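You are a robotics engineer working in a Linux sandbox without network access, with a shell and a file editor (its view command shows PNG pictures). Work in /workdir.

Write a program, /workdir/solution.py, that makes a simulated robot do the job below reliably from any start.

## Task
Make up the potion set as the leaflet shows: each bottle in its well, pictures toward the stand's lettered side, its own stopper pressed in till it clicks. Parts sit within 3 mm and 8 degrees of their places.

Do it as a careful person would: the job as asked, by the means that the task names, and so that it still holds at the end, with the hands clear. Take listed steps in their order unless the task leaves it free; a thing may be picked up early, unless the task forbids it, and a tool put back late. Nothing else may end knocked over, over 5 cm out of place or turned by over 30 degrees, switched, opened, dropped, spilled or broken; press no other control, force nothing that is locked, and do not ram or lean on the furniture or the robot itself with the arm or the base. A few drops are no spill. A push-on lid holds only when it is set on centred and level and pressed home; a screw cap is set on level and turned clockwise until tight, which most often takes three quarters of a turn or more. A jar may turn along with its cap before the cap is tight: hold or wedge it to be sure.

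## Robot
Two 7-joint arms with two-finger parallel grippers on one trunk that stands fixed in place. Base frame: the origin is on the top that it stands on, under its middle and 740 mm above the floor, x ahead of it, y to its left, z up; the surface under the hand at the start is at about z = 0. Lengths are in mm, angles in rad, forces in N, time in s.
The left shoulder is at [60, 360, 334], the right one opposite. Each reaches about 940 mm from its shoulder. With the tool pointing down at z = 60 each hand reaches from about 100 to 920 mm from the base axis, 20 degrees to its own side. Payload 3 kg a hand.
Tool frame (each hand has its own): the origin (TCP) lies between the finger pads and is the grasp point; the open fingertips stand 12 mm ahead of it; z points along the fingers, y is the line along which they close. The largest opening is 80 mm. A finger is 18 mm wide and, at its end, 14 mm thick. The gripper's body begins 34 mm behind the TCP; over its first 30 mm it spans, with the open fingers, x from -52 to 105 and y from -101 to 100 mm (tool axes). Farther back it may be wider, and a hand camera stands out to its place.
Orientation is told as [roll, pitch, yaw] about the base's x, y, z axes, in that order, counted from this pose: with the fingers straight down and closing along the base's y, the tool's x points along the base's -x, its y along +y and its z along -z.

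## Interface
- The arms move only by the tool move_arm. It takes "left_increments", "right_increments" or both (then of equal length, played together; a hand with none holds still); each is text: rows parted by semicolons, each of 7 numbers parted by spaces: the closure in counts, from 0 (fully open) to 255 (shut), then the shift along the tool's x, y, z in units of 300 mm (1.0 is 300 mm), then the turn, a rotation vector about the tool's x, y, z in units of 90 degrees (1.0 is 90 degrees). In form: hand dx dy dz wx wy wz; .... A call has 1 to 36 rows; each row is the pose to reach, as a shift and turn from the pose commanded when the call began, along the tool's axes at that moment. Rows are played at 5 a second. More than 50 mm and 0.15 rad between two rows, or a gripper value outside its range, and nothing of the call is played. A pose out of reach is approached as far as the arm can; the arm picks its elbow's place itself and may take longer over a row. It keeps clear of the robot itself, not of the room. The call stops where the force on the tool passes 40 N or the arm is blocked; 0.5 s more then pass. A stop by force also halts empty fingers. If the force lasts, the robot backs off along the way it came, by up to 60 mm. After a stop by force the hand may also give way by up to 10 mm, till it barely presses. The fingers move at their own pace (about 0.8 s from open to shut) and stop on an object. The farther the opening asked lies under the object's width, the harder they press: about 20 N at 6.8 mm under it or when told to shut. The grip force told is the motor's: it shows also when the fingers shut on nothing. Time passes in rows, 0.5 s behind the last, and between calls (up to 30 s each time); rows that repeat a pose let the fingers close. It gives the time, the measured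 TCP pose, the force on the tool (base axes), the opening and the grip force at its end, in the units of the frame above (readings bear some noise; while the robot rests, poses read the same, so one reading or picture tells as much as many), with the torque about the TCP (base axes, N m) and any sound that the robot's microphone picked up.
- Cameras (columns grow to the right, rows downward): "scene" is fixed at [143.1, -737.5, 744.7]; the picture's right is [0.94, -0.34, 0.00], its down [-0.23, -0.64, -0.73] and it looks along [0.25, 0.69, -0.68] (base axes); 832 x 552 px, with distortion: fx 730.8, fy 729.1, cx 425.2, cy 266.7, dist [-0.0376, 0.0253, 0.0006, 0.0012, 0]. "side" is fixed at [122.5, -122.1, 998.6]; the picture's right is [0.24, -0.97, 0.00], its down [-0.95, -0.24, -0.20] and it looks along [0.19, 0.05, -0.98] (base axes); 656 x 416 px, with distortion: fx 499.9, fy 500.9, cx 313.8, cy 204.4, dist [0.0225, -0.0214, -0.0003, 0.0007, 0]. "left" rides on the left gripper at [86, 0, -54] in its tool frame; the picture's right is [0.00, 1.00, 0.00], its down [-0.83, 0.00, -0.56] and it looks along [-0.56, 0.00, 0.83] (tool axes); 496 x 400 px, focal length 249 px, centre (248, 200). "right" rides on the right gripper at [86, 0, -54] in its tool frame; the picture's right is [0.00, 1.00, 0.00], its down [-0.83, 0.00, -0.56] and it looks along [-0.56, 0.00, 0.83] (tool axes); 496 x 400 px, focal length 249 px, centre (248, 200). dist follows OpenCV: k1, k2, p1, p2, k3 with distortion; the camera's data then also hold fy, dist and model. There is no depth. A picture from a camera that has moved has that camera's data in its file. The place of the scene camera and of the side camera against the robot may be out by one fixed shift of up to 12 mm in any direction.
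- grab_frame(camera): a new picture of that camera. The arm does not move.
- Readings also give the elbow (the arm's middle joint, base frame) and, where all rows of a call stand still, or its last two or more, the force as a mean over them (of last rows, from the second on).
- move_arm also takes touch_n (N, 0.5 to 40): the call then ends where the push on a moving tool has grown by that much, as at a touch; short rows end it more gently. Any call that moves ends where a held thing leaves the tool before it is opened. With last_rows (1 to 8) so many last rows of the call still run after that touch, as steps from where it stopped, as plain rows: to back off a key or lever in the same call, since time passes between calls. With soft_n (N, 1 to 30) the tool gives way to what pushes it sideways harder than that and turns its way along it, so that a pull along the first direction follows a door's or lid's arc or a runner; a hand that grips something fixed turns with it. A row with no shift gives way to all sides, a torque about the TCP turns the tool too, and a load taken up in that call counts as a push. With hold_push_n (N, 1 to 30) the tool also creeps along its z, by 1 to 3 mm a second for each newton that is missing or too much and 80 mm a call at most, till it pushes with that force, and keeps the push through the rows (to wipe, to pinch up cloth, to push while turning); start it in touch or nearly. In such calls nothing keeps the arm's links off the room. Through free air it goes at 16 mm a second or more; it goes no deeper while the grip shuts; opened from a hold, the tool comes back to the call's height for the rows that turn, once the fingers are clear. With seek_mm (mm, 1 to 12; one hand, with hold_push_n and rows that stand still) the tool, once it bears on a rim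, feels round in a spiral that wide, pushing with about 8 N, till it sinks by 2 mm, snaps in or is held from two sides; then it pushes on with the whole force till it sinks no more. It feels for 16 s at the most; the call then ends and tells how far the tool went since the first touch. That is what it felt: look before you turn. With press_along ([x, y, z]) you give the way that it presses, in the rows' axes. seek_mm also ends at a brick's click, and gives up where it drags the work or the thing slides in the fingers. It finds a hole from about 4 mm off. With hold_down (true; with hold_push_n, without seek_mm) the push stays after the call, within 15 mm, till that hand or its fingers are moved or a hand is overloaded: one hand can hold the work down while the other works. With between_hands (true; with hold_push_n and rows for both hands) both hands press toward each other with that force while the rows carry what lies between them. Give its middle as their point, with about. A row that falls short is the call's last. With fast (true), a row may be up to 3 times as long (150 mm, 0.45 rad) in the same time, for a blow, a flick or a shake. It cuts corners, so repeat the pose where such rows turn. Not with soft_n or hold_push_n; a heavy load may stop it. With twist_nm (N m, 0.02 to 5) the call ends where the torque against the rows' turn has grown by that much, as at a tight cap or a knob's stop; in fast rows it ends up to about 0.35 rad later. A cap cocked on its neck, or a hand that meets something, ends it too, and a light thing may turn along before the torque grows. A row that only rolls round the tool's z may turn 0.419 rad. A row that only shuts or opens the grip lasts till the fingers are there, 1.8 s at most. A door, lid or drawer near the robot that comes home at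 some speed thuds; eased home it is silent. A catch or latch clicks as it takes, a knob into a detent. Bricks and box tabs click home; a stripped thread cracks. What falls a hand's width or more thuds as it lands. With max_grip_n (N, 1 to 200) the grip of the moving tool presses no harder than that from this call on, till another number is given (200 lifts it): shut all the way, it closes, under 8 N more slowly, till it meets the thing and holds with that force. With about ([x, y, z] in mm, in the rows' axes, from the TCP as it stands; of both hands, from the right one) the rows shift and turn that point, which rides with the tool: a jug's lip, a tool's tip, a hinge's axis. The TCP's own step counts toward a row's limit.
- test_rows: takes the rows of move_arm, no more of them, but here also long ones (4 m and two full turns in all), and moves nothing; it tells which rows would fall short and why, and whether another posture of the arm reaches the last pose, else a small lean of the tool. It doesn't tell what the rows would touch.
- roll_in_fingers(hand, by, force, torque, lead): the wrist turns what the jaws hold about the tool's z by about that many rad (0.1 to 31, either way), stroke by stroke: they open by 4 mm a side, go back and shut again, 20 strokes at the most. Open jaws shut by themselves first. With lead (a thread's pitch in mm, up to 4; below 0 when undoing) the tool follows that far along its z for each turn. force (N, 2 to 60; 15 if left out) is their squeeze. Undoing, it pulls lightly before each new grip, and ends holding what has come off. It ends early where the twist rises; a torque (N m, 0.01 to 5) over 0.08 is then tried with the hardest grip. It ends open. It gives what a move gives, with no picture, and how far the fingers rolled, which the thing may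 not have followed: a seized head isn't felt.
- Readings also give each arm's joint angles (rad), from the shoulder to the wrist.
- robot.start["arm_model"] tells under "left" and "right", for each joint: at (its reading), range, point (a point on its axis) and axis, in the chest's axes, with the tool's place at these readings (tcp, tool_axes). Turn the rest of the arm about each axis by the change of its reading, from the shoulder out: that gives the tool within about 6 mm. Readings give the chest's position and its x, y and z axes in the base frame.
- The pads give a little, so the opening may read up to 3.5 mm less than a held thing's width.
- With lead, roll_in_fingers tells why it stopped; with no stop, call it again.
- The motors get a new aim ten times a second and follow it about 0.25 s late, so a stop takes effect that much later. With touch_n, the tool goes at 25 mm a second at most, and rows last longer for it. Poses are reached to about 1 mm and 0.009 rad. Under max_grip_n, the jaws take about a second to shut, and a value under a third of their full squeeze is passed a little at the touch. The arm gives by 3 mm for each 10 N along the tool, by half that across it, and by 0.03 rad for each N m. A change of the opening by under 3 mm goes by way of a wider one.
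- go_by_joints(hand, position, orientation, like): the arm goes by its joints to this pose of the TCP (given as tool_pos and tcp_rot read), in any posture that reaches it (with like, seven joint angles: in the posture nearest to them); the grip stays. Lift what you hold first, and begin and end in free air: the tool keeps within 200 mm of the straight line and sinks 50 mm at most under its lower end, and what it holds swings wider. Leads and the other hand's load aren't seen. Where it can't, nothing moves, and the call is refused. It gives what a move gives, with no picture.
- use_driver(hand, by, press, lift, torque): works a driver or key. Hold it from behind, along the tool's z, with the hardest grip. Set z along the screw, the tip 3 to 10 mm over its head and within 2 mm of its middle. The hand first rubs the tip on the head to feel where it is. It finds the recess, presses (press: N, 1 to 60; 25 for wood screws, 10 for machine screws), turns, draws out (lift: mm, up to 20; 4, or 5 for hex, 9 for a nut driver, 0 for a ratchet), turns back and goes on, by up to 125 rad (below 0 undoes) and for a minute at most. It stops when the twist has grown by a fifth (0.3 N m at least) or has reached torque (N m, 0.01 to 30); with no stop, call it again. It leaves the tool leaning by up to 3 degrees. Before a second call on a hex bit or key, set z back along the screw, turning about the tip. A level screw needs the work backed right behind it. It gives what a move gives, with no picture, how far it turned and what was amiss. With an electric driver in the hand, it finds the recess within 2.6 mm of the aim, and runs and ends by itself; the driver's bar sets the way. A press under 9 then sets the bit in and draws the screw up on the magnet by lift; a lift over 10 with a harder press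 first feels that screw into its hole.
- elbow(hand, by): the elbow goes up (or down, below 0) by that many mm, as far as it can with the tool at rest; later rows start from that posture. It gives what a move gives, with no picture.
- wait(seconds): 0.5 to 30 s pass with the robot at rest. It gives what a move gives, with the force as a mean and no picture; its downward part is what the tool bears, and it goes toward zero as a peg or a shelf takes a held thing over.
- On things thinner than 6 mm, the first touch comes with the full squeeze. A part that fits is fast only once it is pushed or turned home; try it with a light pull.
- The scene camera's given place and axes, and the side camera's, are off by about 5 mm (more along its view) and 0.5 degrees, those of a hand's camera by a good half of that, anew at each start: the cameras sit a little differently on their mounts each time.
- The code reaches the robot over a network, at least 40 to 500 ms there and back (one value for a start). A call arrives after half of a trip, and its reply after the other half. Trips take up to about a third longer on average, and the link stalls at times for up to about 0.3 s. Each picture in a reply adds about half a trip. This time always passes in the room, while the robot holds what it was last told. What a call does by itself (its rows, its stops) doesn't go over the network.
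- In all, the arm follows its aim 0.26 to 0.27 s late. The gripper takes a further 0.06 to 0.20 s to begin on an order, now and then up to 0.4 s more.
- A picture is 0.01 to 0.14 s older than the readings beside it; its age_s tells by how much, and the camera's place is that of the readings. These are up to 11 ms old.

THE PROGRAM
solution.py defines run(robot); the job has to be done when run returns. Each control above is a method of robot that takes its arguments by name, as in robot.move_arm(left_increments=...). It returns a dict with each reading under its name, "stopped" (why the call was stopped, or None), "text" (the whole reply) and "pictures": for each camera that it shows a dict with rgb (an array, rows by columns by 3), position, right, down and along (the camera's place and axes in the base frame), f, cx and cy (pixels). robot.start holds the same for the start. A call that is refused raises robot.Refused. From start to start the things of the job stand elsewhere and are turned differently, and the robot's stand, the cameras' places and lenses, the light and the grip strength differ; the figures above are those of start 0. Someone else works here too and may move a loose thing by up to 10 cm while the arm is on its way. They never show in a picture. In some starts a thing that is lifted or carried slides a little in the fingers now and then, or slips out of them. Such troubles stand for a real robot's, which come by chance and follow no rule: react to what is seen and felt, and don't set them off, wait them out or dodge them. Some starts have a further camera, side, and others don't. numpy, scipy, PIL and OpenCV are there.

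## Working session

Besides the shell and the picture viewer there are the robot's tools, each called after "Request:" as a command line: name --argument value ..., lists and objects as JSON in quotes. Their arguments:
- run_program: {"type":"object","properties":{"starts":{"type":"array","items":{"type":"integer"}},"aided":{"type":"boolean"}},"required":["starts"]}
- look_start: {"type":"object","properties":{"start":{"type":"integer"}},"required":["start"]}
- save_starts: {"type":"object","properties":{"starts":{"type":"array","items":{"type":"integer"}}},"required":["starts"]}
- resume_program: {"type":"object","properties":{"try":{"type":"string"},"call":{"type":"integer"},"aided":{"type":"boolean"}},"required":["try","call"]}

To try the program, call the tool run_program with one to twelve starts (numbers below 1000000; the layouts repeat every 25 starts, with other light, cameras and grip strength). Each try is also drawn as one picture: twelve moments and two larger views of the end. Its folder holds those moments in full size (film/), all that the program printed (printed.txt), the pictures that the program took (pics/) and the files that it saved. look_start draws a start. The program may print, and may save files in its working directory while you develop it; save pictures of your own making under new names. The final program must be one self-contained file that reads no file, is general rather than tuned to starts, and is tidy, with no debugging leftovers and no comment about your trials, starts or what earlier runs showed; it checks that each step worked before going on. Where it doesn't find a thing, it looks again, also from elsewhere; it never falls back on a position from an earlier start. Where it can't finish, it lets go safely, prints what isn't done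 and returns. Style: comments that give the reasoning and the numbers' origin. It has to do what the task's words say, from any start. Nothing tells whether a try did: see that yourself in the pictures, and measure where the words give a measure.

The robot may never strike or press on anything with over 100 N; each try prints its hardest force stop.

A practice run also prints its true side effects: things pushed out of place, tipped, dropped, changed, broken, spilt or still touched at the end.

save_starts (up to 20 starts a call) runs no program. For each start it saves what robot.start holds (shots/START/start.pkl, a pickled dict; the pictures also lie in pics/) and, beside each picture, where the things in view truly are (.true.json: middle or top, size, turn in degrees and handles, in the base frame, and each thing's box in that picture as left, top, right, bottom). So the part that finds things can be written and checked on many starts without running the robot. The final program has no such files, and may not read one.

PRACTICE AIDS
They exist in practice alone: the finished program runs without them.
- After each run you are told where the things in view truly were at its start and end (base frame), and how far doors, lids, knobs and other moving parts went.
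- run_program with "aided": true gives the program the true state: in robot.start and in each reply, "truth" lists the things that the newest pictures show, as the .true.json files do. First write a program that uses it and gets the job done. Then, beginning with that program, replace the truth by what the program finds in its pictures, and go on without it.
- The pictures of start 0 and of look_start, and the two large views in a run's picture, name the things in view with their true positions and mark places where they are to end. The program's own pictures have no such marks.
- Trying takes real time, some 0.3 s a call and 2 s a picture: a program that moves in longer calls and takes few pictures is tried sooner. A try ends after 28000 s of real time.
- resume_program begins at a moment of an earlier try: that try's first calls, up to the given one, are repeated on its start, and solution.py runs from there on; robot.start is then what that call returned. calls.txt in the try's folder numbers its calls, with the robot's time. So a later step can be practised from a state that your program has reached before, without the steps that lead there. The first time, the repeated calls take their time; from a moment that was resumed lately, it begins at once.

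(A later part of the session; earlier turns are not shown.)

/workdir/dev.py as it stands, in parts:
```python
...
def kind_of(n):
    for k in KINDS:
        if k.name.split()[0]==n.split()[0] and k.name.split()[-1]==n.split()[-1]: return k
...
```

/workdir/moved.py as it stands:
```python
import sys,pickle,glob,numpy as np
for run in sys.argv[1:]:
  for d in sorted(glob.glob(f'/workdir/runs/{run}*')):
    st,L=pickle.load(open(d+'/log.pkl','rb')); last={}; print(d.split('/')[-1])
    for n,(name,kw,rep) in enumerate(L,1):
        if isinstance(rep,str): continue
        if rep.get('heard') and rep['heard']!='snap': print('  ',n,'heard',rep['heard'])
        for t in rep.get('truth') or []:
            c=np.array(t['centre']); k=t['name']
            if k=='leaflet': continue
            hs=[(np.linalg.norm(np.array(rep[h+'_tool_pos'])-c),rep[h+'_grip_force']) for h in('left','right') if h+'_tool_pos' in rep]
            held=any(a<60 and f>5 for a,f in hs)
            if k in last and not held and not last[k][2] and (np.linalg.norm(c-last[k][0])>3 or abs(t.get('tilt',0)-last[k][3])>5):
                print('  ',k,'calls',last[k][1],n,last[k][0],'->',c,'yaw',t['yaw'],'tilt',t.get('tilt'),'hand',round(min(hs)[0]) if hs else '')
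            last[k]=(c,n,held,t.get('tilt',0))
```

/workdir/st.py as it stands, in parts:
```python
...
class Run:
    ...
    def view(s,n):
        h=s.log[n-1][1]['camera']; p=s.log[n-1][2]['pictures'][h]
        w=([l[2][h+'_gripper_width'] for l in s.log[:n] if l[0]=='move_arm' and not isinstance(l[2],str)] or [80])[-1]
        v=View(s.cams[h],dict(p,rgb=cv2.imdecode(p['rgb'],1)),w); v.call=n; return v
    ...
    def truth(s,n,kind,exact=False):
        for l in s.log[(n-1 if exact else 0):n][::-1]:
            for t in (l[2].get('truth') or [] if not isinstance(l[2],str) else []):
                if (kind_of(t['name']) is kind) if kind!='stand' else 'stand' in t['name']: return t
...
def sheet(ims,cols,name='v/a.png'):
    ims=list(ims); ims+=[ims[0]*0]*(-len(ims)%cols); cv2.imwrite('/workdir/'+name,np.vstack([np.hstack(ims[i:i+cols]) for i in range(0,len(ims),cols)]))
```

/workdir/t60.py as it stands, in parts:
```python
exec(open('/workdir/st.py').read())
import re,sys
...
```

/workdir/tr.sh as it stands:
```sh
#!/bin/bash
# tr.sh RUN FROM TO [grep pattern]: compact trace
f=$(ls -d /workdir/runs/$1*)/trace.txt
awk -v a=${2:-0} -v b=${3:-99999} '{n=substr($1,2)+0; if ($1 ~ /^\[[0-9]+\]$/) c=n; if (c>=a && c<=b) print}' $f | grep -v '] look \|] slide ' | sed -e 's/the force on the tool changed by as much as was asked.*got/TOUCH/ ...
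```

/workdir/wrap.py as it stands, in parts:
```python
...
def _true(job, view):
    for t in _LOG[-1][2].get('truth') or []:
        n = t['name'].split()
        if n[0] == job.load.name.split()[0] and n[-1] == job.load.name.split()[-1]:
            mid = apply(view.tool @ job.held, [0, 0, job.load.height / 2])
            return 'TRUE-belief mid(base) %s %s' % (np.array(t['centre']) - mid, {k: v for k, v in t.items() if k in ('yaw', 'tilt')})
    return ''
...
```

Request:
run_program --starts '[111,119,120,122,124,125]' --aided true

```text
start 111: the program ran to its end; ended at 854 s after 582 calls; force stops 0; side effects: none; picture: runs/025_start111/film.png
truly, at the start (base frame, mm): potion stand middle [436.0, -158.0, 10.0], turned 90.0 degrees; round potion bottle middle [376.0, -1.0, 35.0], turned -99.0 degrees; square potion bottle middle [235.0, 159.0, 35.0], turned 158.0 degrees; six-sided potion bottle middle [344.0, -279.0, 35.0], turned -79.0 degrees; oval potion bottle middle [340.0, -59.0, 35.0], turned 159.0 degrees; toadstool stopper middle [294.0, -179.0, 20.0], turned 21.0 degrees; pumpkin stopper middle [246.0, 99.0, 21.0], turned 34.0 degrees; crystal stopper middle [347.0, -148.0, 25.0], turned 122.0 degrees; eyeball stopper middle [466.0, 54.0, 20.0], turned 166.0 degrees; leaflet middle [637.0, -178.0, 133.0], turned -83.0 degrees; ghost shade middle [396.0, 253.0, 48.0], turned -100.0 degrees; leaflet middle [645.0, 383.0, 133.0], turned -90.0 degrees; night light base middle [361.0, 383.0, 15.0], turned -90.0 degrees; witch hat middle [281.0, 268.0, 23.0], turned -90.0 degrees
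truly, at the end (base frame, mm): potion stand middle [436.0, -156.0, 10.0], turned 84.0 degrees; round potion bottle middle [433.0, -184.0, 39.0], turned 84.0 degrees; square potion bottle middle [446.0, -72.0, 39.0], turned 84.0 degrees; six-sided potion bottle middle [426.0, -239.0, 39.0], turned 83.0 degrees; oval potion bottle middle [439.0, -127.0, 39.0], turned 86.0 degrees; toadstool stopper middle [433.0, -184.0, 85.0], turned 74.0 degrees; pumpkin stopper middle [446.0, -72.0, 86.0], turned 87.0 degrees; crystal stopper middle [426.0, -239.0, 90.0], turned 112.0 degrees; eyeball stopper middle [439.0, -127.0, 85.0], turned 145.0 degrees
Setback: the oval bottle slid in the fingers.
Setback: the oval bottle is not down in its well, or the stand has moved.
Setback: the oval bottle met nothing where it should sit.
Setback: the oval bottle slid in the fingers.
The potion set is made up.
calls 582 real 911 s

start 119: the program ran to its end; ended at 1455 s after 821 calls; force stops 0; side effects: none; picture: runs/025_start119/film.png
truly, at the start (base frame, mm): potion stand middle [366.0, -47.0, 10.0], turned -90.0 degrees; round potion bottle middle [262.0, 194.0, 35.0], turned 135.0 degrees; square potion bottle middle [266.0, 76.0, 35.0], turned 108.0 degrees; six-sided potion bottle middle [102.0, 82.0, 35.0], turned 156.0 degrees; oval potion bottle middle [299.0, 136.0, 35.0], turned -23.0 degrees; toadstool stopper middle [484.0, -25.0, 20.0], turned 8.0 degrees; pumpkin stopper middle [311.0, -202.0, 21.0], turned -88.0 degrees; crystal stopper middle [279.0, -280.0, 25.0], turned 10.0 degrees; eyeball stopper middle [288.0, -4.0, 20.0], turned 52.0 degrees; leaflet middle [632.0, -129.0, 133.0], turned -84.0 degrees; ghost shade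 middle [396.0, 303.0, 48.0], turned -100.0 degrees; leaflet middle [645.0, 433.0, 133.0], turned -90.0 degrees; night light base middle [361.0, 433.0, 15.0], turned -90.0 degrees; witch hat middle [281.0, 318.0, 23.0], turned -90.0 degrees
truly, at the end (base frame, mm): potion stand middle [355.0, -56.0, 10.0], turned -95.0 degrees; round potion bottle middle [357.0, -27.0, 39.0], turned -95.0 degrees; square potion bottle middle [348.0, -140.0, 39.0], turned -95.0 degrees; six-sided potion bottle middle [361.0, 29.0, 39.0], turned -94.0 degrees; oval potion bottle middle [352.0, -83.0, 39.0], turned -92.0 degrees; toadstool stopper middle [357.0, -27.0, 85.0], turned 19.0 degrees; pumpkin stopper middle [348.0, -140.0, 86.0], turned -64.0 degrees; crystal stopper middle [361.0, 29.0, 90.0], turned -5.0 degrees; eyeball stopper middle [352.0, -83.0, 85.0], turned 123.0 degrees
Setback: the eyeball stopper slipped from the fingers.
Setback: the oval bottle is not where it was.
Setback: the oval bottle is not where it was.
Setback: the oval bottle is not where it was.
Setback: the eyeball stopper met nothing where it should sit.
The potion set is made up.
calls 821 real 1243 s

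start 120: the program ran to its end; ended at 422 s after 319 calls; force stops 0; side effects: none; picture: runs/025_start120/film.png
truly, at the start (base frame, mm): potion stand middle [351.0, -250.0, 10.0], turned 100.0 degrees; round potion bottle middle [366.0, -96.0, 35.0], turned 78.0 degrees; square potion bottle middle [266.0, -39.0, 35.0], turned 180.0 degrees; six-sided potion bottle middle [477.0, -138.0, 35.0], turned -160.0 degrees; oval potion bottle middle [406.0, -405.0, 35.0], turned 143.0 degrees; toadstool stopper middle [156.0, -229.0, 20.0], turned 98.0 degrees; pumpkin stopper middle [349.0, 18.0, 21.0], turned 167.0 degrees; crystal stopper middle [214.0, -29.0, 25.0], turned 74.0 degrees; eyeball stopper middle [105.0, -187.0, 20.0], turned 124.0 degrees; leaflet middle [622.0, -269.0, 133.0], turned -90.0 degrees; ghost shade middle [396.0, 153.0, 48.0], turned -100.0 degrees; leaflet middle [645.0, 283.0, 133.0], turned -90.0 degrees
truly, at the end (base frame, mm): potion stand middle [353.0, -252.0, 10.0], turned 100.0 degrees; round potion bottle middle [358.0, -279.0, 39.0], turned 101.0 degrees; square potion bottle middle [338.0, -168.0, 39.0], turned 100.0 degrees; six-sided potion bottle middle [368.0, -334.0, 39.0], turned 101.0 degrees; oval potion bottle middle [347.0, -224.0, 39.0], turned 100.0 degrees; toadstool stopper middle [358.0, -279.0, 85.0], turned 123.0 degrees; pumpkin stopper middle [338.0, -168.0, 86.0], turned 162.0 degrees; crystal stopper middle [368.0, -334.0, 90.0], turned 70.0 degrees; eyeball stopper middle [347.0, -224.0, 85.0], turned 147.0 degrees
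The potion set is made up.
calls 319 real 535 s

start 122: the program ran to its end; ended at 657 s after 377 calls; force stops 0; side effects: none; picture: runs/025_start122/film.png
truly, at the start (base frame, mm): potion stand middle [392.0, -129.0, 10.0], turned 37.0 degrees; round potion bottle middle [453.0, 30.0, 35.0], turned -121.0 degrees; square potion bottle middle [390.0, 122.0, 35.0], turned -24.0 degrees; six-sided potion bottle middle [248.0, 39.0, 35.0], turned -73.0 degrees; oval potion bottle middle [218.0, -145.0, 35.0], turned 47.0 degrees; toadstool stopper middle [189.0, 19.0, 20.0], turned 10.0 degrees; pumpkin stopper middle [399.0, -282.0, 21.0], turned 144.0 degrees; crystal stopper middle [353.0, 43.0, 25.0], turned 149.0 degrees; eyeball stopper middle [163.0, -202.0, 20.0], turned 85.0 degrees; leaflet middle [657.0, -165.0, 133.0], turned -86.0 degrees; ghost shade middle [396.0, 253.0, 48.0], turned -100.0 degrees; leaflet middle [645.0, 383.0, 133.0], turned -90.0 degrees
truly, at the end (base frame, mm): potion stand middle [392.0, -128.0, 10.0], turned 37.0 degrees; round potion bottle middle [370.0, -146.0, 39.0], turned 36.0 degrees; square potion bottle middle [459.0, -77.0, 39.0], turned 37.0 degrees; six-sided potion bottle middle [326.0, -179.0, 39.0], turned 37.0 degrees; oval potion bottle middle [415.0, -111.0, 39.0], turned 37.0 degrees; toadstool stopper middle [370.0, -146.0, 85.0], turned 16.0 degrees; pumpkin stopper middle [459.0, -76.0, 86.0], turned 49.0 degrees; crystal stopper middle [326.0, -179.0, 90.0], turned 159.0 degrees; eyeball stopper middle [415.0, -111.0, 85.0], turned 90.0 degrees
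Setback: the pumpkin stopper is not where it was.
The potion set is made up.
calls 377 real 691 s

start 124: the program ran to its end; ended at 480 s after 321 calls; force stops 0; side effects: none; picture: runs/025_start124/film.png
truly, at the start (base frame, mm): potion stand middle [393.0, -96.0, 10.0], turned -132.0 degrees; round potion bottle middle [531.0, 118.0, 35.0], turned -36.0 degrees; square potion bottle middle [226.0, -16.0, 35.0], turned -43.0 degrees; six-sided potion bottle middle [384.0, 49.0, 35.0], turned 65.0 degrees; oval potion bottle middle [460.0, -310.0, 35.0], turned -31.0 degrees; toadstool stopper middle [322.0, -284.0, 20.0], turned 54.0 degrees; pumpkin stopper middle [160.0, 8.0, 21.0], turned 6.0 degrees; crystal stopper middle [345.0, 102.0, 25.0], turned 142.0 degrees; eyeball stopper middle [454.0, -258.0, 20.0], turned 9.0 degrees; leaflet middle [674.0, -97.0, 133.0], turned -89.0 degrees; ghost shade middle [396.0, 253.0, 48.0], turned -100.0 degrees; leaflet middle [645.0, 383.0, 133.0], turned -90.0 degrees
truly, at the end (base frame, mm): potion stand middle [394.0, -96.0, 10.0], turned -132.0 degrees; round potion bottle middle [413.0, -75.0, 39.0], turned -133.0 degrees; square potion bottle middle [338.0, -159.0, 39.0], turned -132.0 degrees; six-sided potion bottle middle [450.0, -34.0, 39.0], turned -132.0 degrees; oval potion bottle middle [375.0, -116.0, 39.0], turned -133.0 degrees; toadstool stopper middle [413.0, -75.0, 85.0], turned 56.0 degrees; pumpkin stopper middle [338.0, -159.0, 86.0], turned -36.0 degrees; crystal stopper middle [450.0, -34.0, 90.0], turned 137.0 degrees; eyeball stopper middle [375.0, -116.0, 85.0], turned 12.0 degrees
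The potion set is made up.
calls 321 real 559 s

start 125: the program ran to its end; ended at 503 s after 325 calls; force stops 0; side effects: none; picture: runs/025_start125/film.png
truly, at the start (base frame, mm): potion stand middle [366.0, -97.0, 10.0], turned -90.0 degrees; round potion bottle middle [294.0, -104.0, 35.0], turned -86.0 degrees; square potion bottle middle [454.0, -150.0, 35.0], turned 37.0 degrees; six-sided potion bottle middle [204.0, -17.0, 35.0], turned -129.0 degrees; oval potion bottle middle [300.0, -306.0, 35.0], turned -60.0 degrees; toadstool stopper middle [169.0, 64.0, 20.0], turned 127.0 degrees; pumpkin stopper middle [229.0, 78.0, 21.0], turned 157.0 degrees; crystal stopper middle [162.0, -227.0, 25.0], turned 154.0 degrees; eyeball stopper middle [520.0, -27.0, 20.0], turned 167.0 degrees; leaflet middle [657.0, -171.0, 133.0], turned -91.0 degrees; ghost shade middle [396.0, 253.0, 48.0], turned -100.0 degrees; leaflet middle [645.0, 383.0, 133.0], turned -90.0 degrees
truly, at the end (base frame, mm): potion stand middle [366.0, -98.0, 10.0], turned -90.0 degrees; round potion bottle middle [367.0, -69.0, 39.0], turned -90.0 degrees; square potion bottle middle [366.0, -181.0, 39.0], turned -90.0 degrees; six-sided potion bottle middle [367.0, -14.0, 39.0], turned -90.0 degrees; oval potion bottle middle [366.0, -126.0, 39.0], turned -90.0 degrees; toadstool stopper middle [367.0, -69.0, 85.0], turned 127.0 degrees; pumpkin stopper middle [366.0, -181.0, 86.0], turned 157.0 degrees; crystal stopper middle [367.0, -14.0, 90.0], turned 149.0 degrees; eyeball stopper middle [366.0, -126.0, 85.0], turned 170.0 degrees
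The potion set is made up.
calls 325 real 581 s
```

```bash
cd /workdir && W=190 ./tr.sh 025_start111 130 400 'bring|approach|SETB|>> survey|in_hand|fit_stand|inspect' | sed -E 's/TRUE-belief mid\(base\)/ERR/' | head -70
```

```text
[131] in_hand belief [-0.47 0. 45.32] yaw -45.0 tilt 180.0 ERR [-0.12 0.55 0.41] {'yaw': -99.0, 'tilt': 0} moved 0.0
[135] in_hand belief [-0.47 0. 45.32] yaw -45.0 tilt 180.0 ERR [ 0.16 0.61 -0.58] {'yaw': 90.0, 'tilt': 0} moved 0.0
[135] fit_stand 1 views [ 435.48 -158.88 0. ] yaw 89.6 tilt 0.0 agree 64 of 69
[137] in_hand belief [-0.47 0. 45.32] yaw -45.0 tilt 180.0 ERR [ 0.31 0.91 -0.57] {'yaw': 90.0, 'tilt': 1} moved 0.0
[137] fit_stand 1 views [ 435.6 -159.04 0. ] yaw 89.5 tilt 0.0 agree 65 of 74
[139] in_hand belief [-0.47 0. 45.32] yaw -45.0 tilt 180.0 ERR [ 0.23 0.73 -0.2 ] {'yaw': 90.0, 'tilt': 1} moved 0.0
[139] fit_stand 1 views [ 435.07 -158.92 0. ] yaw 89.5 tilt 0.0 agree 63 of 69
[143] >> inspect round bottle
[148] inspect round bottle [ 435.69 -186.41 4. ] yaw 88.5 tilt 0.0 off 1.0
[148] == bring oval bottle {'aside': False}
[151] approach oval bottle left cost 1.6 final True width 25 height 41 lean -20 goal [ 435.3 -130.92 4. ] yaw 89.5 tilt 0.0
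[161] in_hand belief [18.03 1.32 57.11] yaw 0.6 tilt 160.9 ERR [-0.86 1.07 1.72] {'yaw': 160.0, 'tilt': 2} moved 14.8
[161] SETBACK the oval bottle slid in the fingers
[165] in_hand belief [18.03 1.32 57.11] yaw 0.6 tilt 160.9 ERR [-0.17 0.86 0.77] {'yaw': 159.0, 'tilt': 2} moved 0.0
[170] == bring oval bottle {'aside': False}
[187] approach oval bottle right cost 2.1 final True width 25 height 41 lean 20 goal [ 435.3 -130.92 4. ] yaw 89.5 tilt 0.0
[197] in_hand belief [-14.07 0. 42.87] yaw 180.0 tilt 160.0 ERR [ 0.34 0.71 -0.1 ] {'yaw': 159.0, 'tilt': 0} moved 0.0
[201] in_hand belief [-14.07 0. 42.87] yaw 180.0 tilt 160.0 ERR [ 1.03 -0.08 -4.33] {'yaw': 90.0, 'tilt': 1} moved 0.0
[201] fit_stand 1 views [ 434.95 -158.17 0. ] yaw 89.6 tilt 0.0 agree 23 of 27
[203] in_hand belief [-15.72 -0.06 46.46] yaw -179.9 tilt 159.4 ERR [ 0.61 0.52 -0.11] {'yaw': 90.0, 'tilt': 1} moved 4.0
[203] fit_stand 1 views [ 435.18 -158.25 0. ] yaw 89.6 tilt 0.0 agree 22 of 27
[205] in_hand belief [-13.15 0.19 47.7 ] yaw -179.9 tilt 162.5 ERR [0.91 1.67 0.45] {'yaw': 90.0, 'tilt': 0} moved 2.9
[205] fit_stand 1 views [ 434.9 -158.13 0. ] yaw 89.6 tilt 0.0 agree 7 of 12
[211] >> inspect oval bottle
[212] SETBACK the oval bottle is not down in its well, or the stand has moved
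[213] >> survey
[259] fit_stand 10 views [ 436.23 -156.55 0. ] yaw 89.1 tilt 0.0 agree 246 of 253
[259] == bring oval bottle {'aside': False}
[266] approach oval bottle left cost 1.8 final True width 25 height 41 lean -30 goal [ 436.67 -128.55 4. ] yaw 89.1 tilt 0.0
[276] in_hand belief [17.68 0.07 47.2 ] yaw -0.7 tilt 148.6 ERR [-0.45 8.43 5.33] {'yaw': 90.0, 'tilt': 0} moved 5.3
[280] in_hand belief [17.68 0.07 47.2 ] yaw -0.7 tilt 148.6 ERR [0.26 7.82 4.81] {'yaw': 83.0, 'tilt': 1} moved 0.0
[280] fit_stand 1 views [ 436.96 -156.63 0. ] yaw 89.4 tilt 0.0 agree 53 of 53
[282] in_hand belief [17.68 0.07 47.2 ] yaw -0.7 tilt 148.6 ERR [0.15 7.47 5.17] {'yaw': 83.0, 'tilt': 2} moved 0.0
[282] fit_stand 1 views [ 436.84 -156.24 0. ] yaw 89.4 tilt 0.0 agree 50 of 50
[284] in_hand belief [17.68 0.07 47.2 ] yaw -0.7 tilt 148.6 ERR [0.12 8.15 4.54] {'yaw': 84.0, 'tilt': 1} moved 0.0
[284] fit_stand 1 views [ 436.81 -156.48 0. ] yaw 89.4 tilt 0.0 agree 57 of 58
[290] in_hand belief [17.68 0.07 47.2 ] yaw -0.7 tilt 148.6 ERR [0.44 8.02 4.54] {'yaw': 84.0, 'tilt': 0} moved 0.0
[290] fit_stand 1 views [ 437.33 -156.27 0. ] yaw 89.4 tilt 0.0 agree 61 of 61
[292] in_hand belief [17.68 0.07 47.2 ] yaw -0.7 tilt 148.6 ERR [-0.27 8.32 5.04] {'yaw': 85.0, 'tilt': 0} moved 0.0
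[292] fit_stand 1 views [ 437.34 -156.62 0. ] yaw 89.3 tilt 0.0 agree 50 of 50
[294] in_hand belief [17.68 0.07 47.2 ] yaw -0.7 tilt 148.6 ERR [-0.22 8.13 4.82] {'yaw': 84.0, 'tilt': 0} moved 0.0
[294] fit_stand 1 views [ 437.37 -156.32 0. ] yaw 89.3 tilt 0.0 agree 57 of 57
[298] SETBACK the oval bottle met nothing where it should sit
[302] in_hand belief [17.68 0.07 47.2 ] yaw -0.7 tilt 148.6 ERR [0.95 8.54 5.28] {'yaw': 78.0, 'tilt': 0} moved 0.0
[307] >> survey
[353] fit_stand 10 views [ 435.84 -155.93 0. ] yaw 83.6 tilt 0.0 agree 373 of 400
[353] == bring oval bottle {'aside': False}
[360] approach oval bottle right cost 2.5 final True width 25 height 41 lean 20 goal [ 438.98 -128.1 4. ] yaw 83.6 tilt 0.0
[370] in_hand belief [-26.9 -0.43 71.74] yaw -179.8 tilt 159.0 ERR [ 0.54 -0.55 -0.49] {'yaw': 84.0, 'tilt': 1} moved 31.4
[370] SETBACK the oval bottle slid in the fingers
[374] in_hand belief [-26.9 -0.43 71.74] yaw -179.8 tilt 159.0 ERR [-0.29 -0.03 -0.7 ] {'yaw': 86.0, 'tilt': 2} moved 0.0
[379] == bring oval bottle {'aside': False}
[400] approach oval bottle left cost 3.5 final True width 25 height 41 lean 0 goal [ 438.98 -128.1 4. ] yaw 83.6 tilt 0.0
```

```bash
cd /workdir && W=200 ./tr.sh 025_start111 203 213 'move|fit_part|likeness|slide' | sed -E "s/\['hardest.*//" ; W=200 ./tr.sh 025_start111 259 303 'move|fit_part|likeness|search_[wp].* oval' | sed -E "s/\['hardest.*//"; cat > t64.py <<'E'
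exec(open('/workdir/st.py').read())
import sys
r=Run(sys.argv[1]); ims=[]
for n in map(int,sys.argv[3:]):
    v=r.view(n); im=v.raw[:,:,::-1].copy(); cv2.putText(im,str(n),(4,16),0,.6,(0,255,255),2); ims.append(im)
    print(n,[ (t['centre'],t['yaw'],t.get('tilt')) for t in (r.truth(n,kind_of(sys.argv[2]),True),r.truth(n,'stand',True)) if t])
sheet(ims,3)
E
python3 t64.py 025_start111 'oval bottle' 205 212 273 276 284 302
```

```text
[203] likeness 0.74
[203] likeness 0.75
[203] likeness 0.44
[203] likeness 0.45
[203] likeness 0.44
[203] in_hand belief [-15.72 -0.06 46.46] yaw -179.9 tilt 159.4 TRUE-belief mid(base) [ 0.61 0.52 -0.11] {'yaw': 90.0, 'tilt': 1} moved 4.0
[204] move right 1 T t 295.6 [435.8, -128.9, 74.0] [0.002, 0.358, 1.563] F [0.8, -0.4, 0.5] w 24.2 35.6 
[205] likeness 0.77
[205] likeness 0.77
[205] likeness 0.45
[205] likeness 0.45
[205] likeness 0.42
[205] in_hand belief [-13.15 0.19 47.7 ] yaw -179.9 tilt 162.5 TRUE-belief mid(base) [0.91 1.67 0.45] {'yaw': 90.0, 'tilt': 0} moved 2.9
[206] move right 1 T t 296.8 [436.0, -127.8, 72.6] [-0.005, 0.304, 1.571] F [-0.1, 0.1, -0.1] w 24.2 36.1 
[207] move right 17 T t 298.3 [435.6, -127.9, 68.7] [-0.005, 0.304, 1.571] F [0.6, 0.3, -0.4] w 24.2 36.0 ["stopped in row 4 (right hand): TOUCH"]
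[208] move right 2 {'hold_push_n': 10, 'seek_mm': 3, 'press_along': [-0.2993391782690932, 0.004770713965814438, 0.954134841959689]} t 303.2 [437.8, -127.0, 53.5] [0.002, 0.314, 1.567] F [-0.3, 0.2, 1.
[209] move right 4 T t 304.3 [437.9, -126.9, 53.5] [0.002, 0.314, 1.567] F [0.6, -0.7, 0.3] w 24.2 36.1 ["stopped in row 3 (right hand): TOUCH"]
[210] move right 2 {} t 305.6 [437.9, -126.9, 53.5] [0.002, 0.314, 1.565] F [0.5, -0.3, -0.1] w 35.3 0.1 
[211] move right 6 {} t 307.4 [437.5, -127.0, 108.4] [0.002, 0.314, 1.565] F [0.8, 0.5, 0.0] w 35.3 0.1 
[212] fit_part oval bottle [ 435.87 -130.15 7.54] yaw 89.6 tilt 0.9 support 0.86
[212] SETBACK the oval bottle is not down in its well, or the stand has moved
[213] move right 2 {} t 308.7 [437.4, -127.0, 130.7] [0.002, 0.314, 1.567] F [-0.9, 0.0, -0.6] w 35.3 0.0 
[259] likeness 0.81
[259] likeness 0.80
[259] search_part oval bottle [ 439.11 -128.12 0. ] yaw 94.8 tilt 0.0 score 0.49
[259] search_well oval bottle [ 436.75 -127.95 4. ] yaw 88.9 tilt 0.0 score 0.77
[262] move left 28 {} t 383.0 [474.6, -181.8, 148.3] [0.008, -0.361, -2.974] F [-0.5, 0.0, 0.4] w 80.2 0.1 
[263] fit_part oval bottle [ 437.81 -127.98 4. ] yaw 89.5 tilt 0.0 support 0.56
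[266] move left 20 {} t 392.8 [437.3, -126.4, 103.9] [-0.002, -0.52, -1.578] F [0.4, -0.6, -0.4] w 35.4 0.1 
[267] fit_part oval bottle [ 437.9 -127.93 4. ] yaw 96.9 tilt 0.0 support 0.44
[267] likeness 0.63
[268] move left 3 T t 394.3 [438.0, -124.4, 95.5] [-0.005, -0.52, -1.445] F [0.2, 0.0, 0.2] w 35.4 0.0 
[269] fit_part oval bottle [ 437.76 -123.87 4. ] yaw 98.5 tilt 0.0 support 0.40
[269] likeness 0.57
[270] move left 9 T t 397.0 [437.4, -122.7, 63.4] [0.007, -0.522, -1.426] F [-0.6, -0.2, -0.3] w 35.4 0.1 
[271] fit_part oval bottle [ 437.68 -128.21 4. ] yaw 95.0 tilt 0.0 support 0.59
[272] move left 4 T t 398.7 [437.3, -125.5, 48.5] [-0.002, -0.527, -1.484] F [-0.1, 1.3, -0.1] w 35.4 0.1 
[273] fit_part oval bottle [ 438.79 -136.09 4. ] yaw 82.8 tilt 0.0 support 0.43
[273] likeness 0.53
[274] move left 2 {} t 400.4 [437.4, -125.4, 48.7] [-0.002, -0.527, -1.484] F [0.5, -0.2, -0.4] w 24.3 35.7 
[275] move left 6 {} t 402.2 [437.5, -125.7, 84.9] [-0.002, -0.527, -1.482] F [-0.1, 0.2, -0.3] w 24.3 36.3 
[276] likeness 0.58
[276] likeness 0.57
[276] likeness 0.47
[276] likeness 0.38
[276] likeness 0.29
[276] in_hand belief [17.68 0.07 47.2 ] yaw -0.7 tilt 148.6 TRUE-belief mid(base) [-0.45 8.43 5.33] {'yaw': 90.0, 'tilt': 0} moved 5.3
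[279] move left 5 {} t 404.6 [436.9, -118.8, 83.7] [0.001, -0.544, -1.597] F [-0.4, 0.7, -0.3] w 24.3 35.5 
[280] likeness 0.57
[280] likeness 0.49
[280] likeness 0.40
[280] likeness 0.34
[280] likeness 0.28
[280] in_hand belief [17.68 0.07 47.2 ] yaw -0.7 tilt 148.6 TRUE-belief mid(base) [0.26 7.82 4.81] {'yaw': 83.0, 'tilt': 1} moved 0.0
[281] move left 2 T t 406.1 [437.1, -119.6, 78.2] [0.002, -0.553, -1.597] F [-0.9, 0.6, -1.7] w 24.3 36.3 
[282] likeness 0.56
[282] likeness 0.56
[282] likeness 0.41
[282] likeness 0.34
[282] likeness 0.28
[282] in_hand belief [17.68 0.07 47.2 ] yaw -0.7 tilt 148.6 TRUE-belief mid(base) [0.15 7.47 5.17] {'yaw': 83.0, 'tilt': 2} moved 0.0
[283] move left 1 T t 407.3 [436.9, -118.1, 74.0] [0.012, -0.545, -1.594] F [0.6, -0.9, -0.5] w 24.2 36.0 
[284] likeness 0.56
[284] likeness 0.55
[284] likeness 0.43
[284] likeness 0.34
[284] likeness 0.28
[284] in_hand belief [17.68 0.07 47.2 ] yaw -0.7 tilt 148.6 TRUE-belief mid(base) [0.12 8.15 4.54] {'yaw': 84.0, 'tilt': 1} moved 0.0
[285] move left 1 T t 408.5 [437.4, -118.1, 72.9] [0.002, -0.551, -1.588] F [-0.3, 0.3, -0.6] w 24.7 35.6 
[286] move left 17 T t 410.5 [437.3, -117.3, 64.9] [0.002, -0.551, -1.588] F [0.6, 0.0, 0.3] w 24.7 35.8 ["stopped in row 7 (left hand): TOUCH"]
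[287] move left 2 {'hold_push_n': 10, 'seek_mm': 3, 'press_along': [0.5235394919670386, -0.0017040016813092973, 0.8519997046532147]} t 427.6 [437.2, -114.5, 64.5] [0.001, -0.55, -1.587] F [-1.7, -0.6,
[288] move left 11 T t 428.6 [437.5, -114.0, 64.6] [0.001, -0.55, -1.587] F [-0.3, -0.4, 0.4] w 24.7 36.4 ["stopped in row 2 (left hand): TOUCH"]
[289] move left 4 {} t 430.0 [437.6, -114.0, 82.0] [0.002, -0.55, -1.595] F [0.0, -0.1, -0.3] w 24.7 36.6 
[290] likeness 0.58
[290] likeness 0.52
[290] likeness 0.42
[290] likeness 0.32
[290] likeness 0.26
[290] in_hand belief [17.68 0.07 47.2 ] yaw -0.7 tilt 148.6 TRUE-belief mid(base) [0.44 8.02 4.54] {'yaw': 84.0, 'tilt': 0} moved 0.0
[291] move left 2 T t 431.5 [437.4, -118.3, 78.0] [0.0, -0.55, -1.585] F [0.0, 0.1, 0.2] w 24.7 36.2 
[292] likeness 0.55
[292] likeness 0.53
[292] likeness 0.43
[292] likeness 0.32
[292] likeness 0.28
[292] in_hand belief [17.68 0.07 47.2 ] yaw -0.7 tilt 148.6 TRUE-belief mid(base) [-0.27 8.32 5.04] {'yaw': 85.0, 'tilt': 0} moved 0.0
[293] move left 1 T t 432.7 [438.2, -118.1, 73.4] [0.01, -0.55, -1.599] F [0.9, 0.2, 0.1] w 24.7 36.1 
[294] likeness 0.55
[294] likeness 0.51
[294] likeness 0.42
[294] likeness 0.31
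[294] likeness 0.27
[294] in_hand belief [17.68 0.07 47.2 ] yaw -0.7 tilt 148.6 TRUE-belief mid(base) [-0.22 8.13 4.82] {'yaw': 84.0, 'tilt': 0} moved 0.0
[295] move left 1 T t 433.9 [437.3, -118.0, 72.5] [0.0, -0.55, -1.595] F [-0.6, -0.2, -0.1] w 24.7 35.8 
[296] move left 17 T t 436.2 [437.5, -118.1, 64.5] [0.0, -0.55, -1.595] F [0.1, 1.0, 1.2] w 24.7 35.7 ["stopped in row 8 (left hand): TOUCH"]
[297] move left 2 {'hold_push_n': 10, 'seek_mm': 3, 'press_along': [0.5226872289306592, -0.0, 0.8525245220595057]} t 448.3 [437.1, -119.1, 48.6] [-0.003, -0.555, -1.609] F [-0.3, -0.8, 1.8] w 24.4 35.
[298] move left 1 T t 449.1 [437.1, -119.1, 48.6] [-0.004, -0.553, -1.609] F [-0.7, -0.9, 1.4] w 24.4 35.8 
[301] move left 4 {} t 450.9 [440.0, -126.6, 67.1] [0.007, -0.553, -1.707] F [-0.1, 1.1, 0.2] w 24.4 36.3 
[302] likeness 0.52
[302] likeness 0.44
[302] likeness 0.37
[302] likeness 0.30
[302] likeness 0.24
[302] in_hand belief [17.68 0.07 47.2 ] yaw -0.7 tilt 148.6 TRUE-belief mid(base) [0.95 8.54 5.28] {'yaw': 78.0, 'tilt': 0} moved 0.0
[303] move left 2 T t 452.5 [439.7, -126.5, 62.9] [0.005, -0.548, -1.707] F [-0.2, -0.2, 0.8] w 24.4 36.4 ["stopped in row 2 (left hand): TOUCH"]
205 [([436.0, -130.0, 60.0], 90.0, 0), ([436.0, -158.0, 10.0], 90.0, 0)]
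212 [([438.0, -127.0, 39.0], 90.0, 0), ([437.0, -156.0, 10.0], 89.0, 0)]
273 [([438.0, -127.0, 39.0], 90.0, 0), ([437.0, -156.0, 10.0], 89.0, 0)]
276 [([438.0, -127.0, 76.0], 90.0, 0), ([437.0, -156.0, 10.0], 89.0, 0)]
284 [([437.0, -120.0, 64.0], 84.0, 1), ([437.0, -156.0, 10.0], 89.0, 0)]
302 [([440.0, -128.0, 58.0], 78.0, 0), ([436.0, -154.0, 10.0], 84.0, 0)]
```

View /workdir/v/a.png

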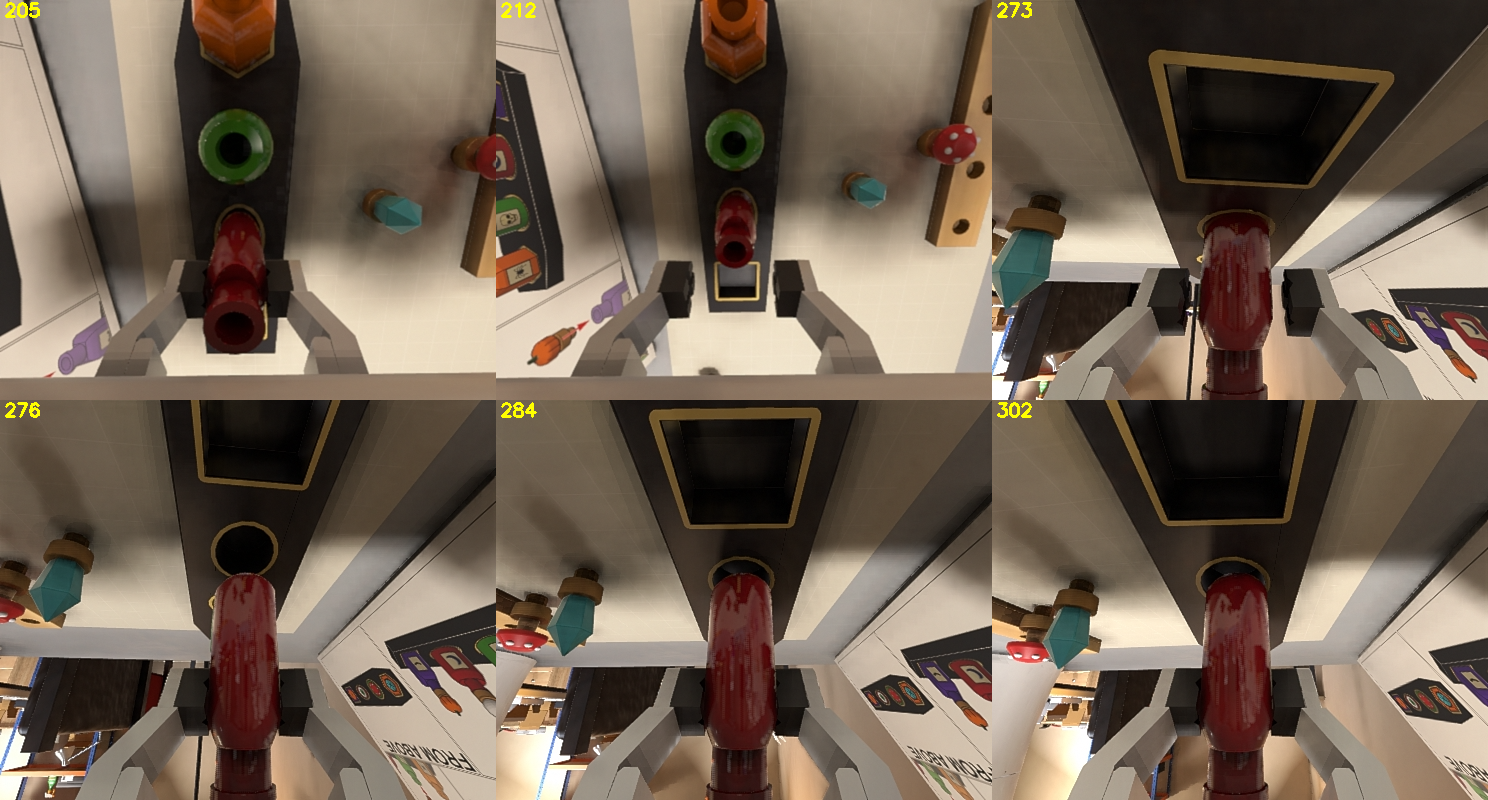

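```bash
cd /workdir && grep -n SETB runs/025_start119/trace.txt; W=175 ./tr.sh 025_start119 330 760 'bring|approach|SETB|>> survey|>> insert|>> set_down|fit_stand 10|search_p.*eye' | sed -E 's/TRUE-belief mid\(base\)/ERR/' | head -70; python3 moved.py 025_start119 | tail -30
```

```text
546:[288] SETBACK the eyeball stopper slipped from the fingers
674:[384] SETBACK the oval bottle is not where it was
842:[497] SETBACK the oval bottle is not where it was
949:[589] SETBACK the oval bottle is not where it was
1081:[685] SETBACK the eyeball stopper met nothing where it should sit
[335] fit_stand 10 views [367.45 -49.97 0. ] yaw -90.1 tilt 0.0 agree 0 of 3
[335] search_part eyeball stopper [249.27 21.01 9.94] yaw -166.3 tilt 88.0 score 0.45
[335] == bring eyeball stopper {'aside': False}
[343] search_part eyeball stopper [249. 21.61 9.8 ] yaw -167.0 tilt 88.8 score 0.61
[343] search_propped eyeball stopper None score 0.00
[347] search_part eyeball stopper [248.72 21.82 9.96] yaw -166.0 tilt 88.8 score 0.63
[347] search_propped eyeball stopper [248.72 21.84 10.05] yaw -100.0 tilt 89.1 score 0.63
[351] search_part eyeball stopper [248.63 21.73 9.86] yaw -166.1 tilt 88.8 score 0.64
[351] search_propped eyeball stopper [248.63 21.76 9.9 ] yaw 107.6 tilt 89.0 score 0.64
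[360] approach eyeball stopper right cost 10.8 final True width 23 height 28.4 lean -60 goal [367.93 -78.38 65. ] yaw 149.9 tilt 0.0
[373] >> insert eyeball stopper 
[384] SETBACK the oval bottle is not where it was
[387] >> set_down eyeball stopper 
[393] >> survey
[443] fit_stand 10 views [367.94 -49.6 0. ] yaw -90.3 tilt 0.0 agree 0 of 9
[443] search_part eyeball stopper [250.25 30.72 10. ] yaw -147.1 tilt 88.9 score 0.50
[443] == bring eyeball stopper {'aside': False}
[451] search_part eyeball stopper [250.14 30.62 10.26] yaw -147.1 tilt 88.9 score 0.61
[451] search_propped eyeball stopper None score 0.00
[455] search_part eyeball stopper [250.13 30.69 9.92] yaw -146.8 tilt 88.5 score 0.64
[455] search_propped eyeball stopper [250.27 30.59 10.1 ] yaw -62.9 tilt 89.2 score 0.65
[459] search_part eyeball stopper [250.1 30.63 9.81] yaw -146.7 tilt 88.4 score 0.66
[459] search_propped eyeball stopper [250.14 30.67 9.85] yaw -95.2 tilt 88.7 score 0.67
[462] approach eyeball stopper left cost 9.6 final True width 23 height 28.4 lean -60 goal [373.52 -69.63 65. ] yaw 150.3 tilt 0.0
[475] >> insert eyeball stopper 
[497] SETBACK the oval bottle is not where it was
[500] >> set_down eyeball stopper 
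[506] >> survey
[552] fit_stand 10 views [372.37 -41.96 0. ] yaw -89.9 tilt 0.0 agree 0 of 6
[552] search_part eyeball stopper [250.9 30.93 10.25] yaw -145.4 tilt 88.0 score 0.50
[552] == bring eyeball stopper {'aside': False}
[560] search_part eyeball stopper [250.78 31.49 9.46] yaw -142.9 tilt 88.3 score 0.62
[560] search_propped eyeball stopper [250.68 31.69 10.16] yaw -25.3 tilt 90.7 score 0.63
[564] search_part eyeball stopper [250.65 31.79 9.68] yaw -139.8 tilt 88.7 score 0.63
[564] search_propped eyeball stopper [250.62 31.84 9.81] yaw -144.8 tilt 89.1 score 0.63
[568] search_part eyeball stopper [250.66 31.99 9.87] yaw -139.4 tilt 88.8 score 0.63
[568] search_propped eyeball stopper [250.65 32.01 9.92] yaw -115.5 tilt 88.9 score 0.64
[575] approach eyeball stopper right cost 11.5 final True width 23 height 28.4 lean -70 goal [360.5 -70.64 65. ] yaw 132.5 tilt 0.0
[588] >> insert eyeball stopper 
[589] SETBACK the oval bottle is not where it was
[592] >> set_down eyeball stopper 
[598] >> survey
[644] fit_stand 10 views [361.6 -43.85 0. ] yaw -92.7 tilt 0.0 agree 0 of 0
[644] search_part eyeball stopper [250.35 31.27 10.08] yaw -145.2 tilt 88.0 score 0.49
[644] == bring eyeball stopper {'aside': False}
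[652] search_part eyeball stopper [249.89 30.92 10.07] yaw -146.0 tilt 87.9 score 0.62
[652] search_propped eyeball stopper [249.69 31.11 10.97] yaw 110.7 tilt 90.5 score 0.62
[656] search_part eyeball stopper [250.13 31.35 9.89] yaw -143.8 tilt 88.1 score 0.63
[656] search_propped eyeball stopper [250.36 31.29 10.26] yaw -55.3 tilt 89.9 score 0.63
[660] search_part eyeball stopper [250.11 31.25 9.75] yaw -144.6 tilt 88.5 score 0.66
[660] search_propped eyeball stopper [250.2 31.27 9.79] yaw -76.7 tilt 88.8 score 0.67
[663] approach eyeball stopper left cost 9.6 final True width 23 height 28.4 lean -60 goal [360.45 -70.68 65. ] yaw 162.4 tilt 0.0
[676] >> insert eyeball stopper 
[685] SETBACK the eyeball stopper met nothing where it should sit
[688] >> set_down eyeball stopper 
[694] >> survey
[740] fit_stand 10 views [361.65 -43.16 0. ] yaw -92.8 tilt 0.0 agree 0 of 10
[740] search_part eyeball stopper [250.25 32.59 10.17] yaw -144.1 tilt 88.1 score 0.50
[740] == bring eyeball stopper {'aside': False}
[752] search_part eyeball stopper [250.19 33.08 9.89] yaw -144.8 tilt 88.7 score 0.62
[752] search_propped eyeball stopper [250.39 32.97 10.66] yaw 55.3 tilt 91.2 score 0.63
[756] search_part eyeball stopper [250.08 33.35 9.74] yaw -143.9 tilt 88.5 score 0.65
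[756] search_propped eyeball stopper [250.06 33.39 10.04] yaw -125.9 tilt 89.5 score 0.66
[760] search_part eyeball stopper [250.02 33.24 9.84] yaw -143.8 tilt 88.9 score 0.63
[760] search_propped eyeball stopper [250. 33.28 9.94] yaw 156.9 tilt 89.2 score 0.64
025_start119
   eyeball stopper calls 288 289 [226.   1.  16.] -> [230.  17.  10.] yaw 107.0 tilt 89 hand 74
   potion stand calls 380 381 [369. -49.  10.] -> [373. -42.  10.] yaw -90.0 tilt 0 hand 100
   round potion bottle calls 380 381 [368. -21.  39.] -> [373. -14.  39.] yaw -90.0 tilt 0 hand 90
   square potion bottle calls 380 381 [ 368. -133.   39.] -> [ 373. -126.   39.] yaw -90.0 tilt 0 hand 80
   six-sided potion bottle calls 380 381 [368.  34.  39.] -> [372.  42.  39.] yaw -89.0 tilt 0 hand 136
   oval potion bottle calls 380 381 [369. -77.  39.] -> [373. -69.  39.] yaw -89.0 tilt 0 hand 64
   toadstool stopper calls 380 381 [369. -21.  85.] -> [373. -14.  85.] yaw 24.0 tilt 0 hand 67
   crystal stopper calls 380 381 [368.  34.  90.] -> [372.  42.  90.] yaw 1.0 tilt 0 hand 121
   oval potion bottle calls 382 383 [373. -69.  39.] -> [373. -69.  53.] yaw -90.0 tilt 1 hand 65
   oval potion bottle calls 386 387 [373. -69.  52.] -> [369. -79.  47.] yaw -88.0 tilt 21 hand 177
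   potion stand calls 481 482 [373. -42.  10.] -> [370. -44.  10.] yaw -91.0 tilt 0 hand 93
   square potion bottle calls 481 482 [ 373. -126.   39.] -> [ 368. -128.   39.] yaw -91.0 tilt 0 hand 83
   potion stand calls 488 489 [369. -44.  10.] -> [363. -43.  10.] yaw -93.0 tilt 0 hand 90
   round potion bottle calls 488 489 [370. -15.  39.] -> [364. -15.  39.] yaw -93.0 tilt 0 hand 80
   square potion bottle calls 488 489 [ 366. -128.   39.] -> [ 359. -128.   39.] yaw -93.0 tilt 0 hand 80
   six-sided potion bottle calls 488 489 [371.  40.  39.] -> [366.  41.  39.] yaw -92.0 tilt 0 hand 126
   crystal stopper calls 488 489 [371.  40.  90.] -> [366.  41.  90.] yaw -2.0 tilt 0 hand 114
   potion stand calls 683 684 [362. -43.  10.] -> [355. -56.  10.] yaw -95.0 tilt 0 hand 80
   round potion bottle calls 683 684 [364. -14.  39.] -> [357. -27.  39.] yaw -95.0 tilt 0 hand 65
   square potion bottle calls 683 684 [ 358. -127.   39.] -> [ 347. -140.   39.] yaw -95.0 tilt 0 hand 90
   six-sided potion bottle calls 683 684 [366.  41.  39.] -> [361.  29.  39.] yaw -94.0 tilt 0 hand 109
   crystal stopper calls 683 684 [366.  41.  90.] -> [361.  29.  90.] yaw -5.0 tilt 0 hand 97
```

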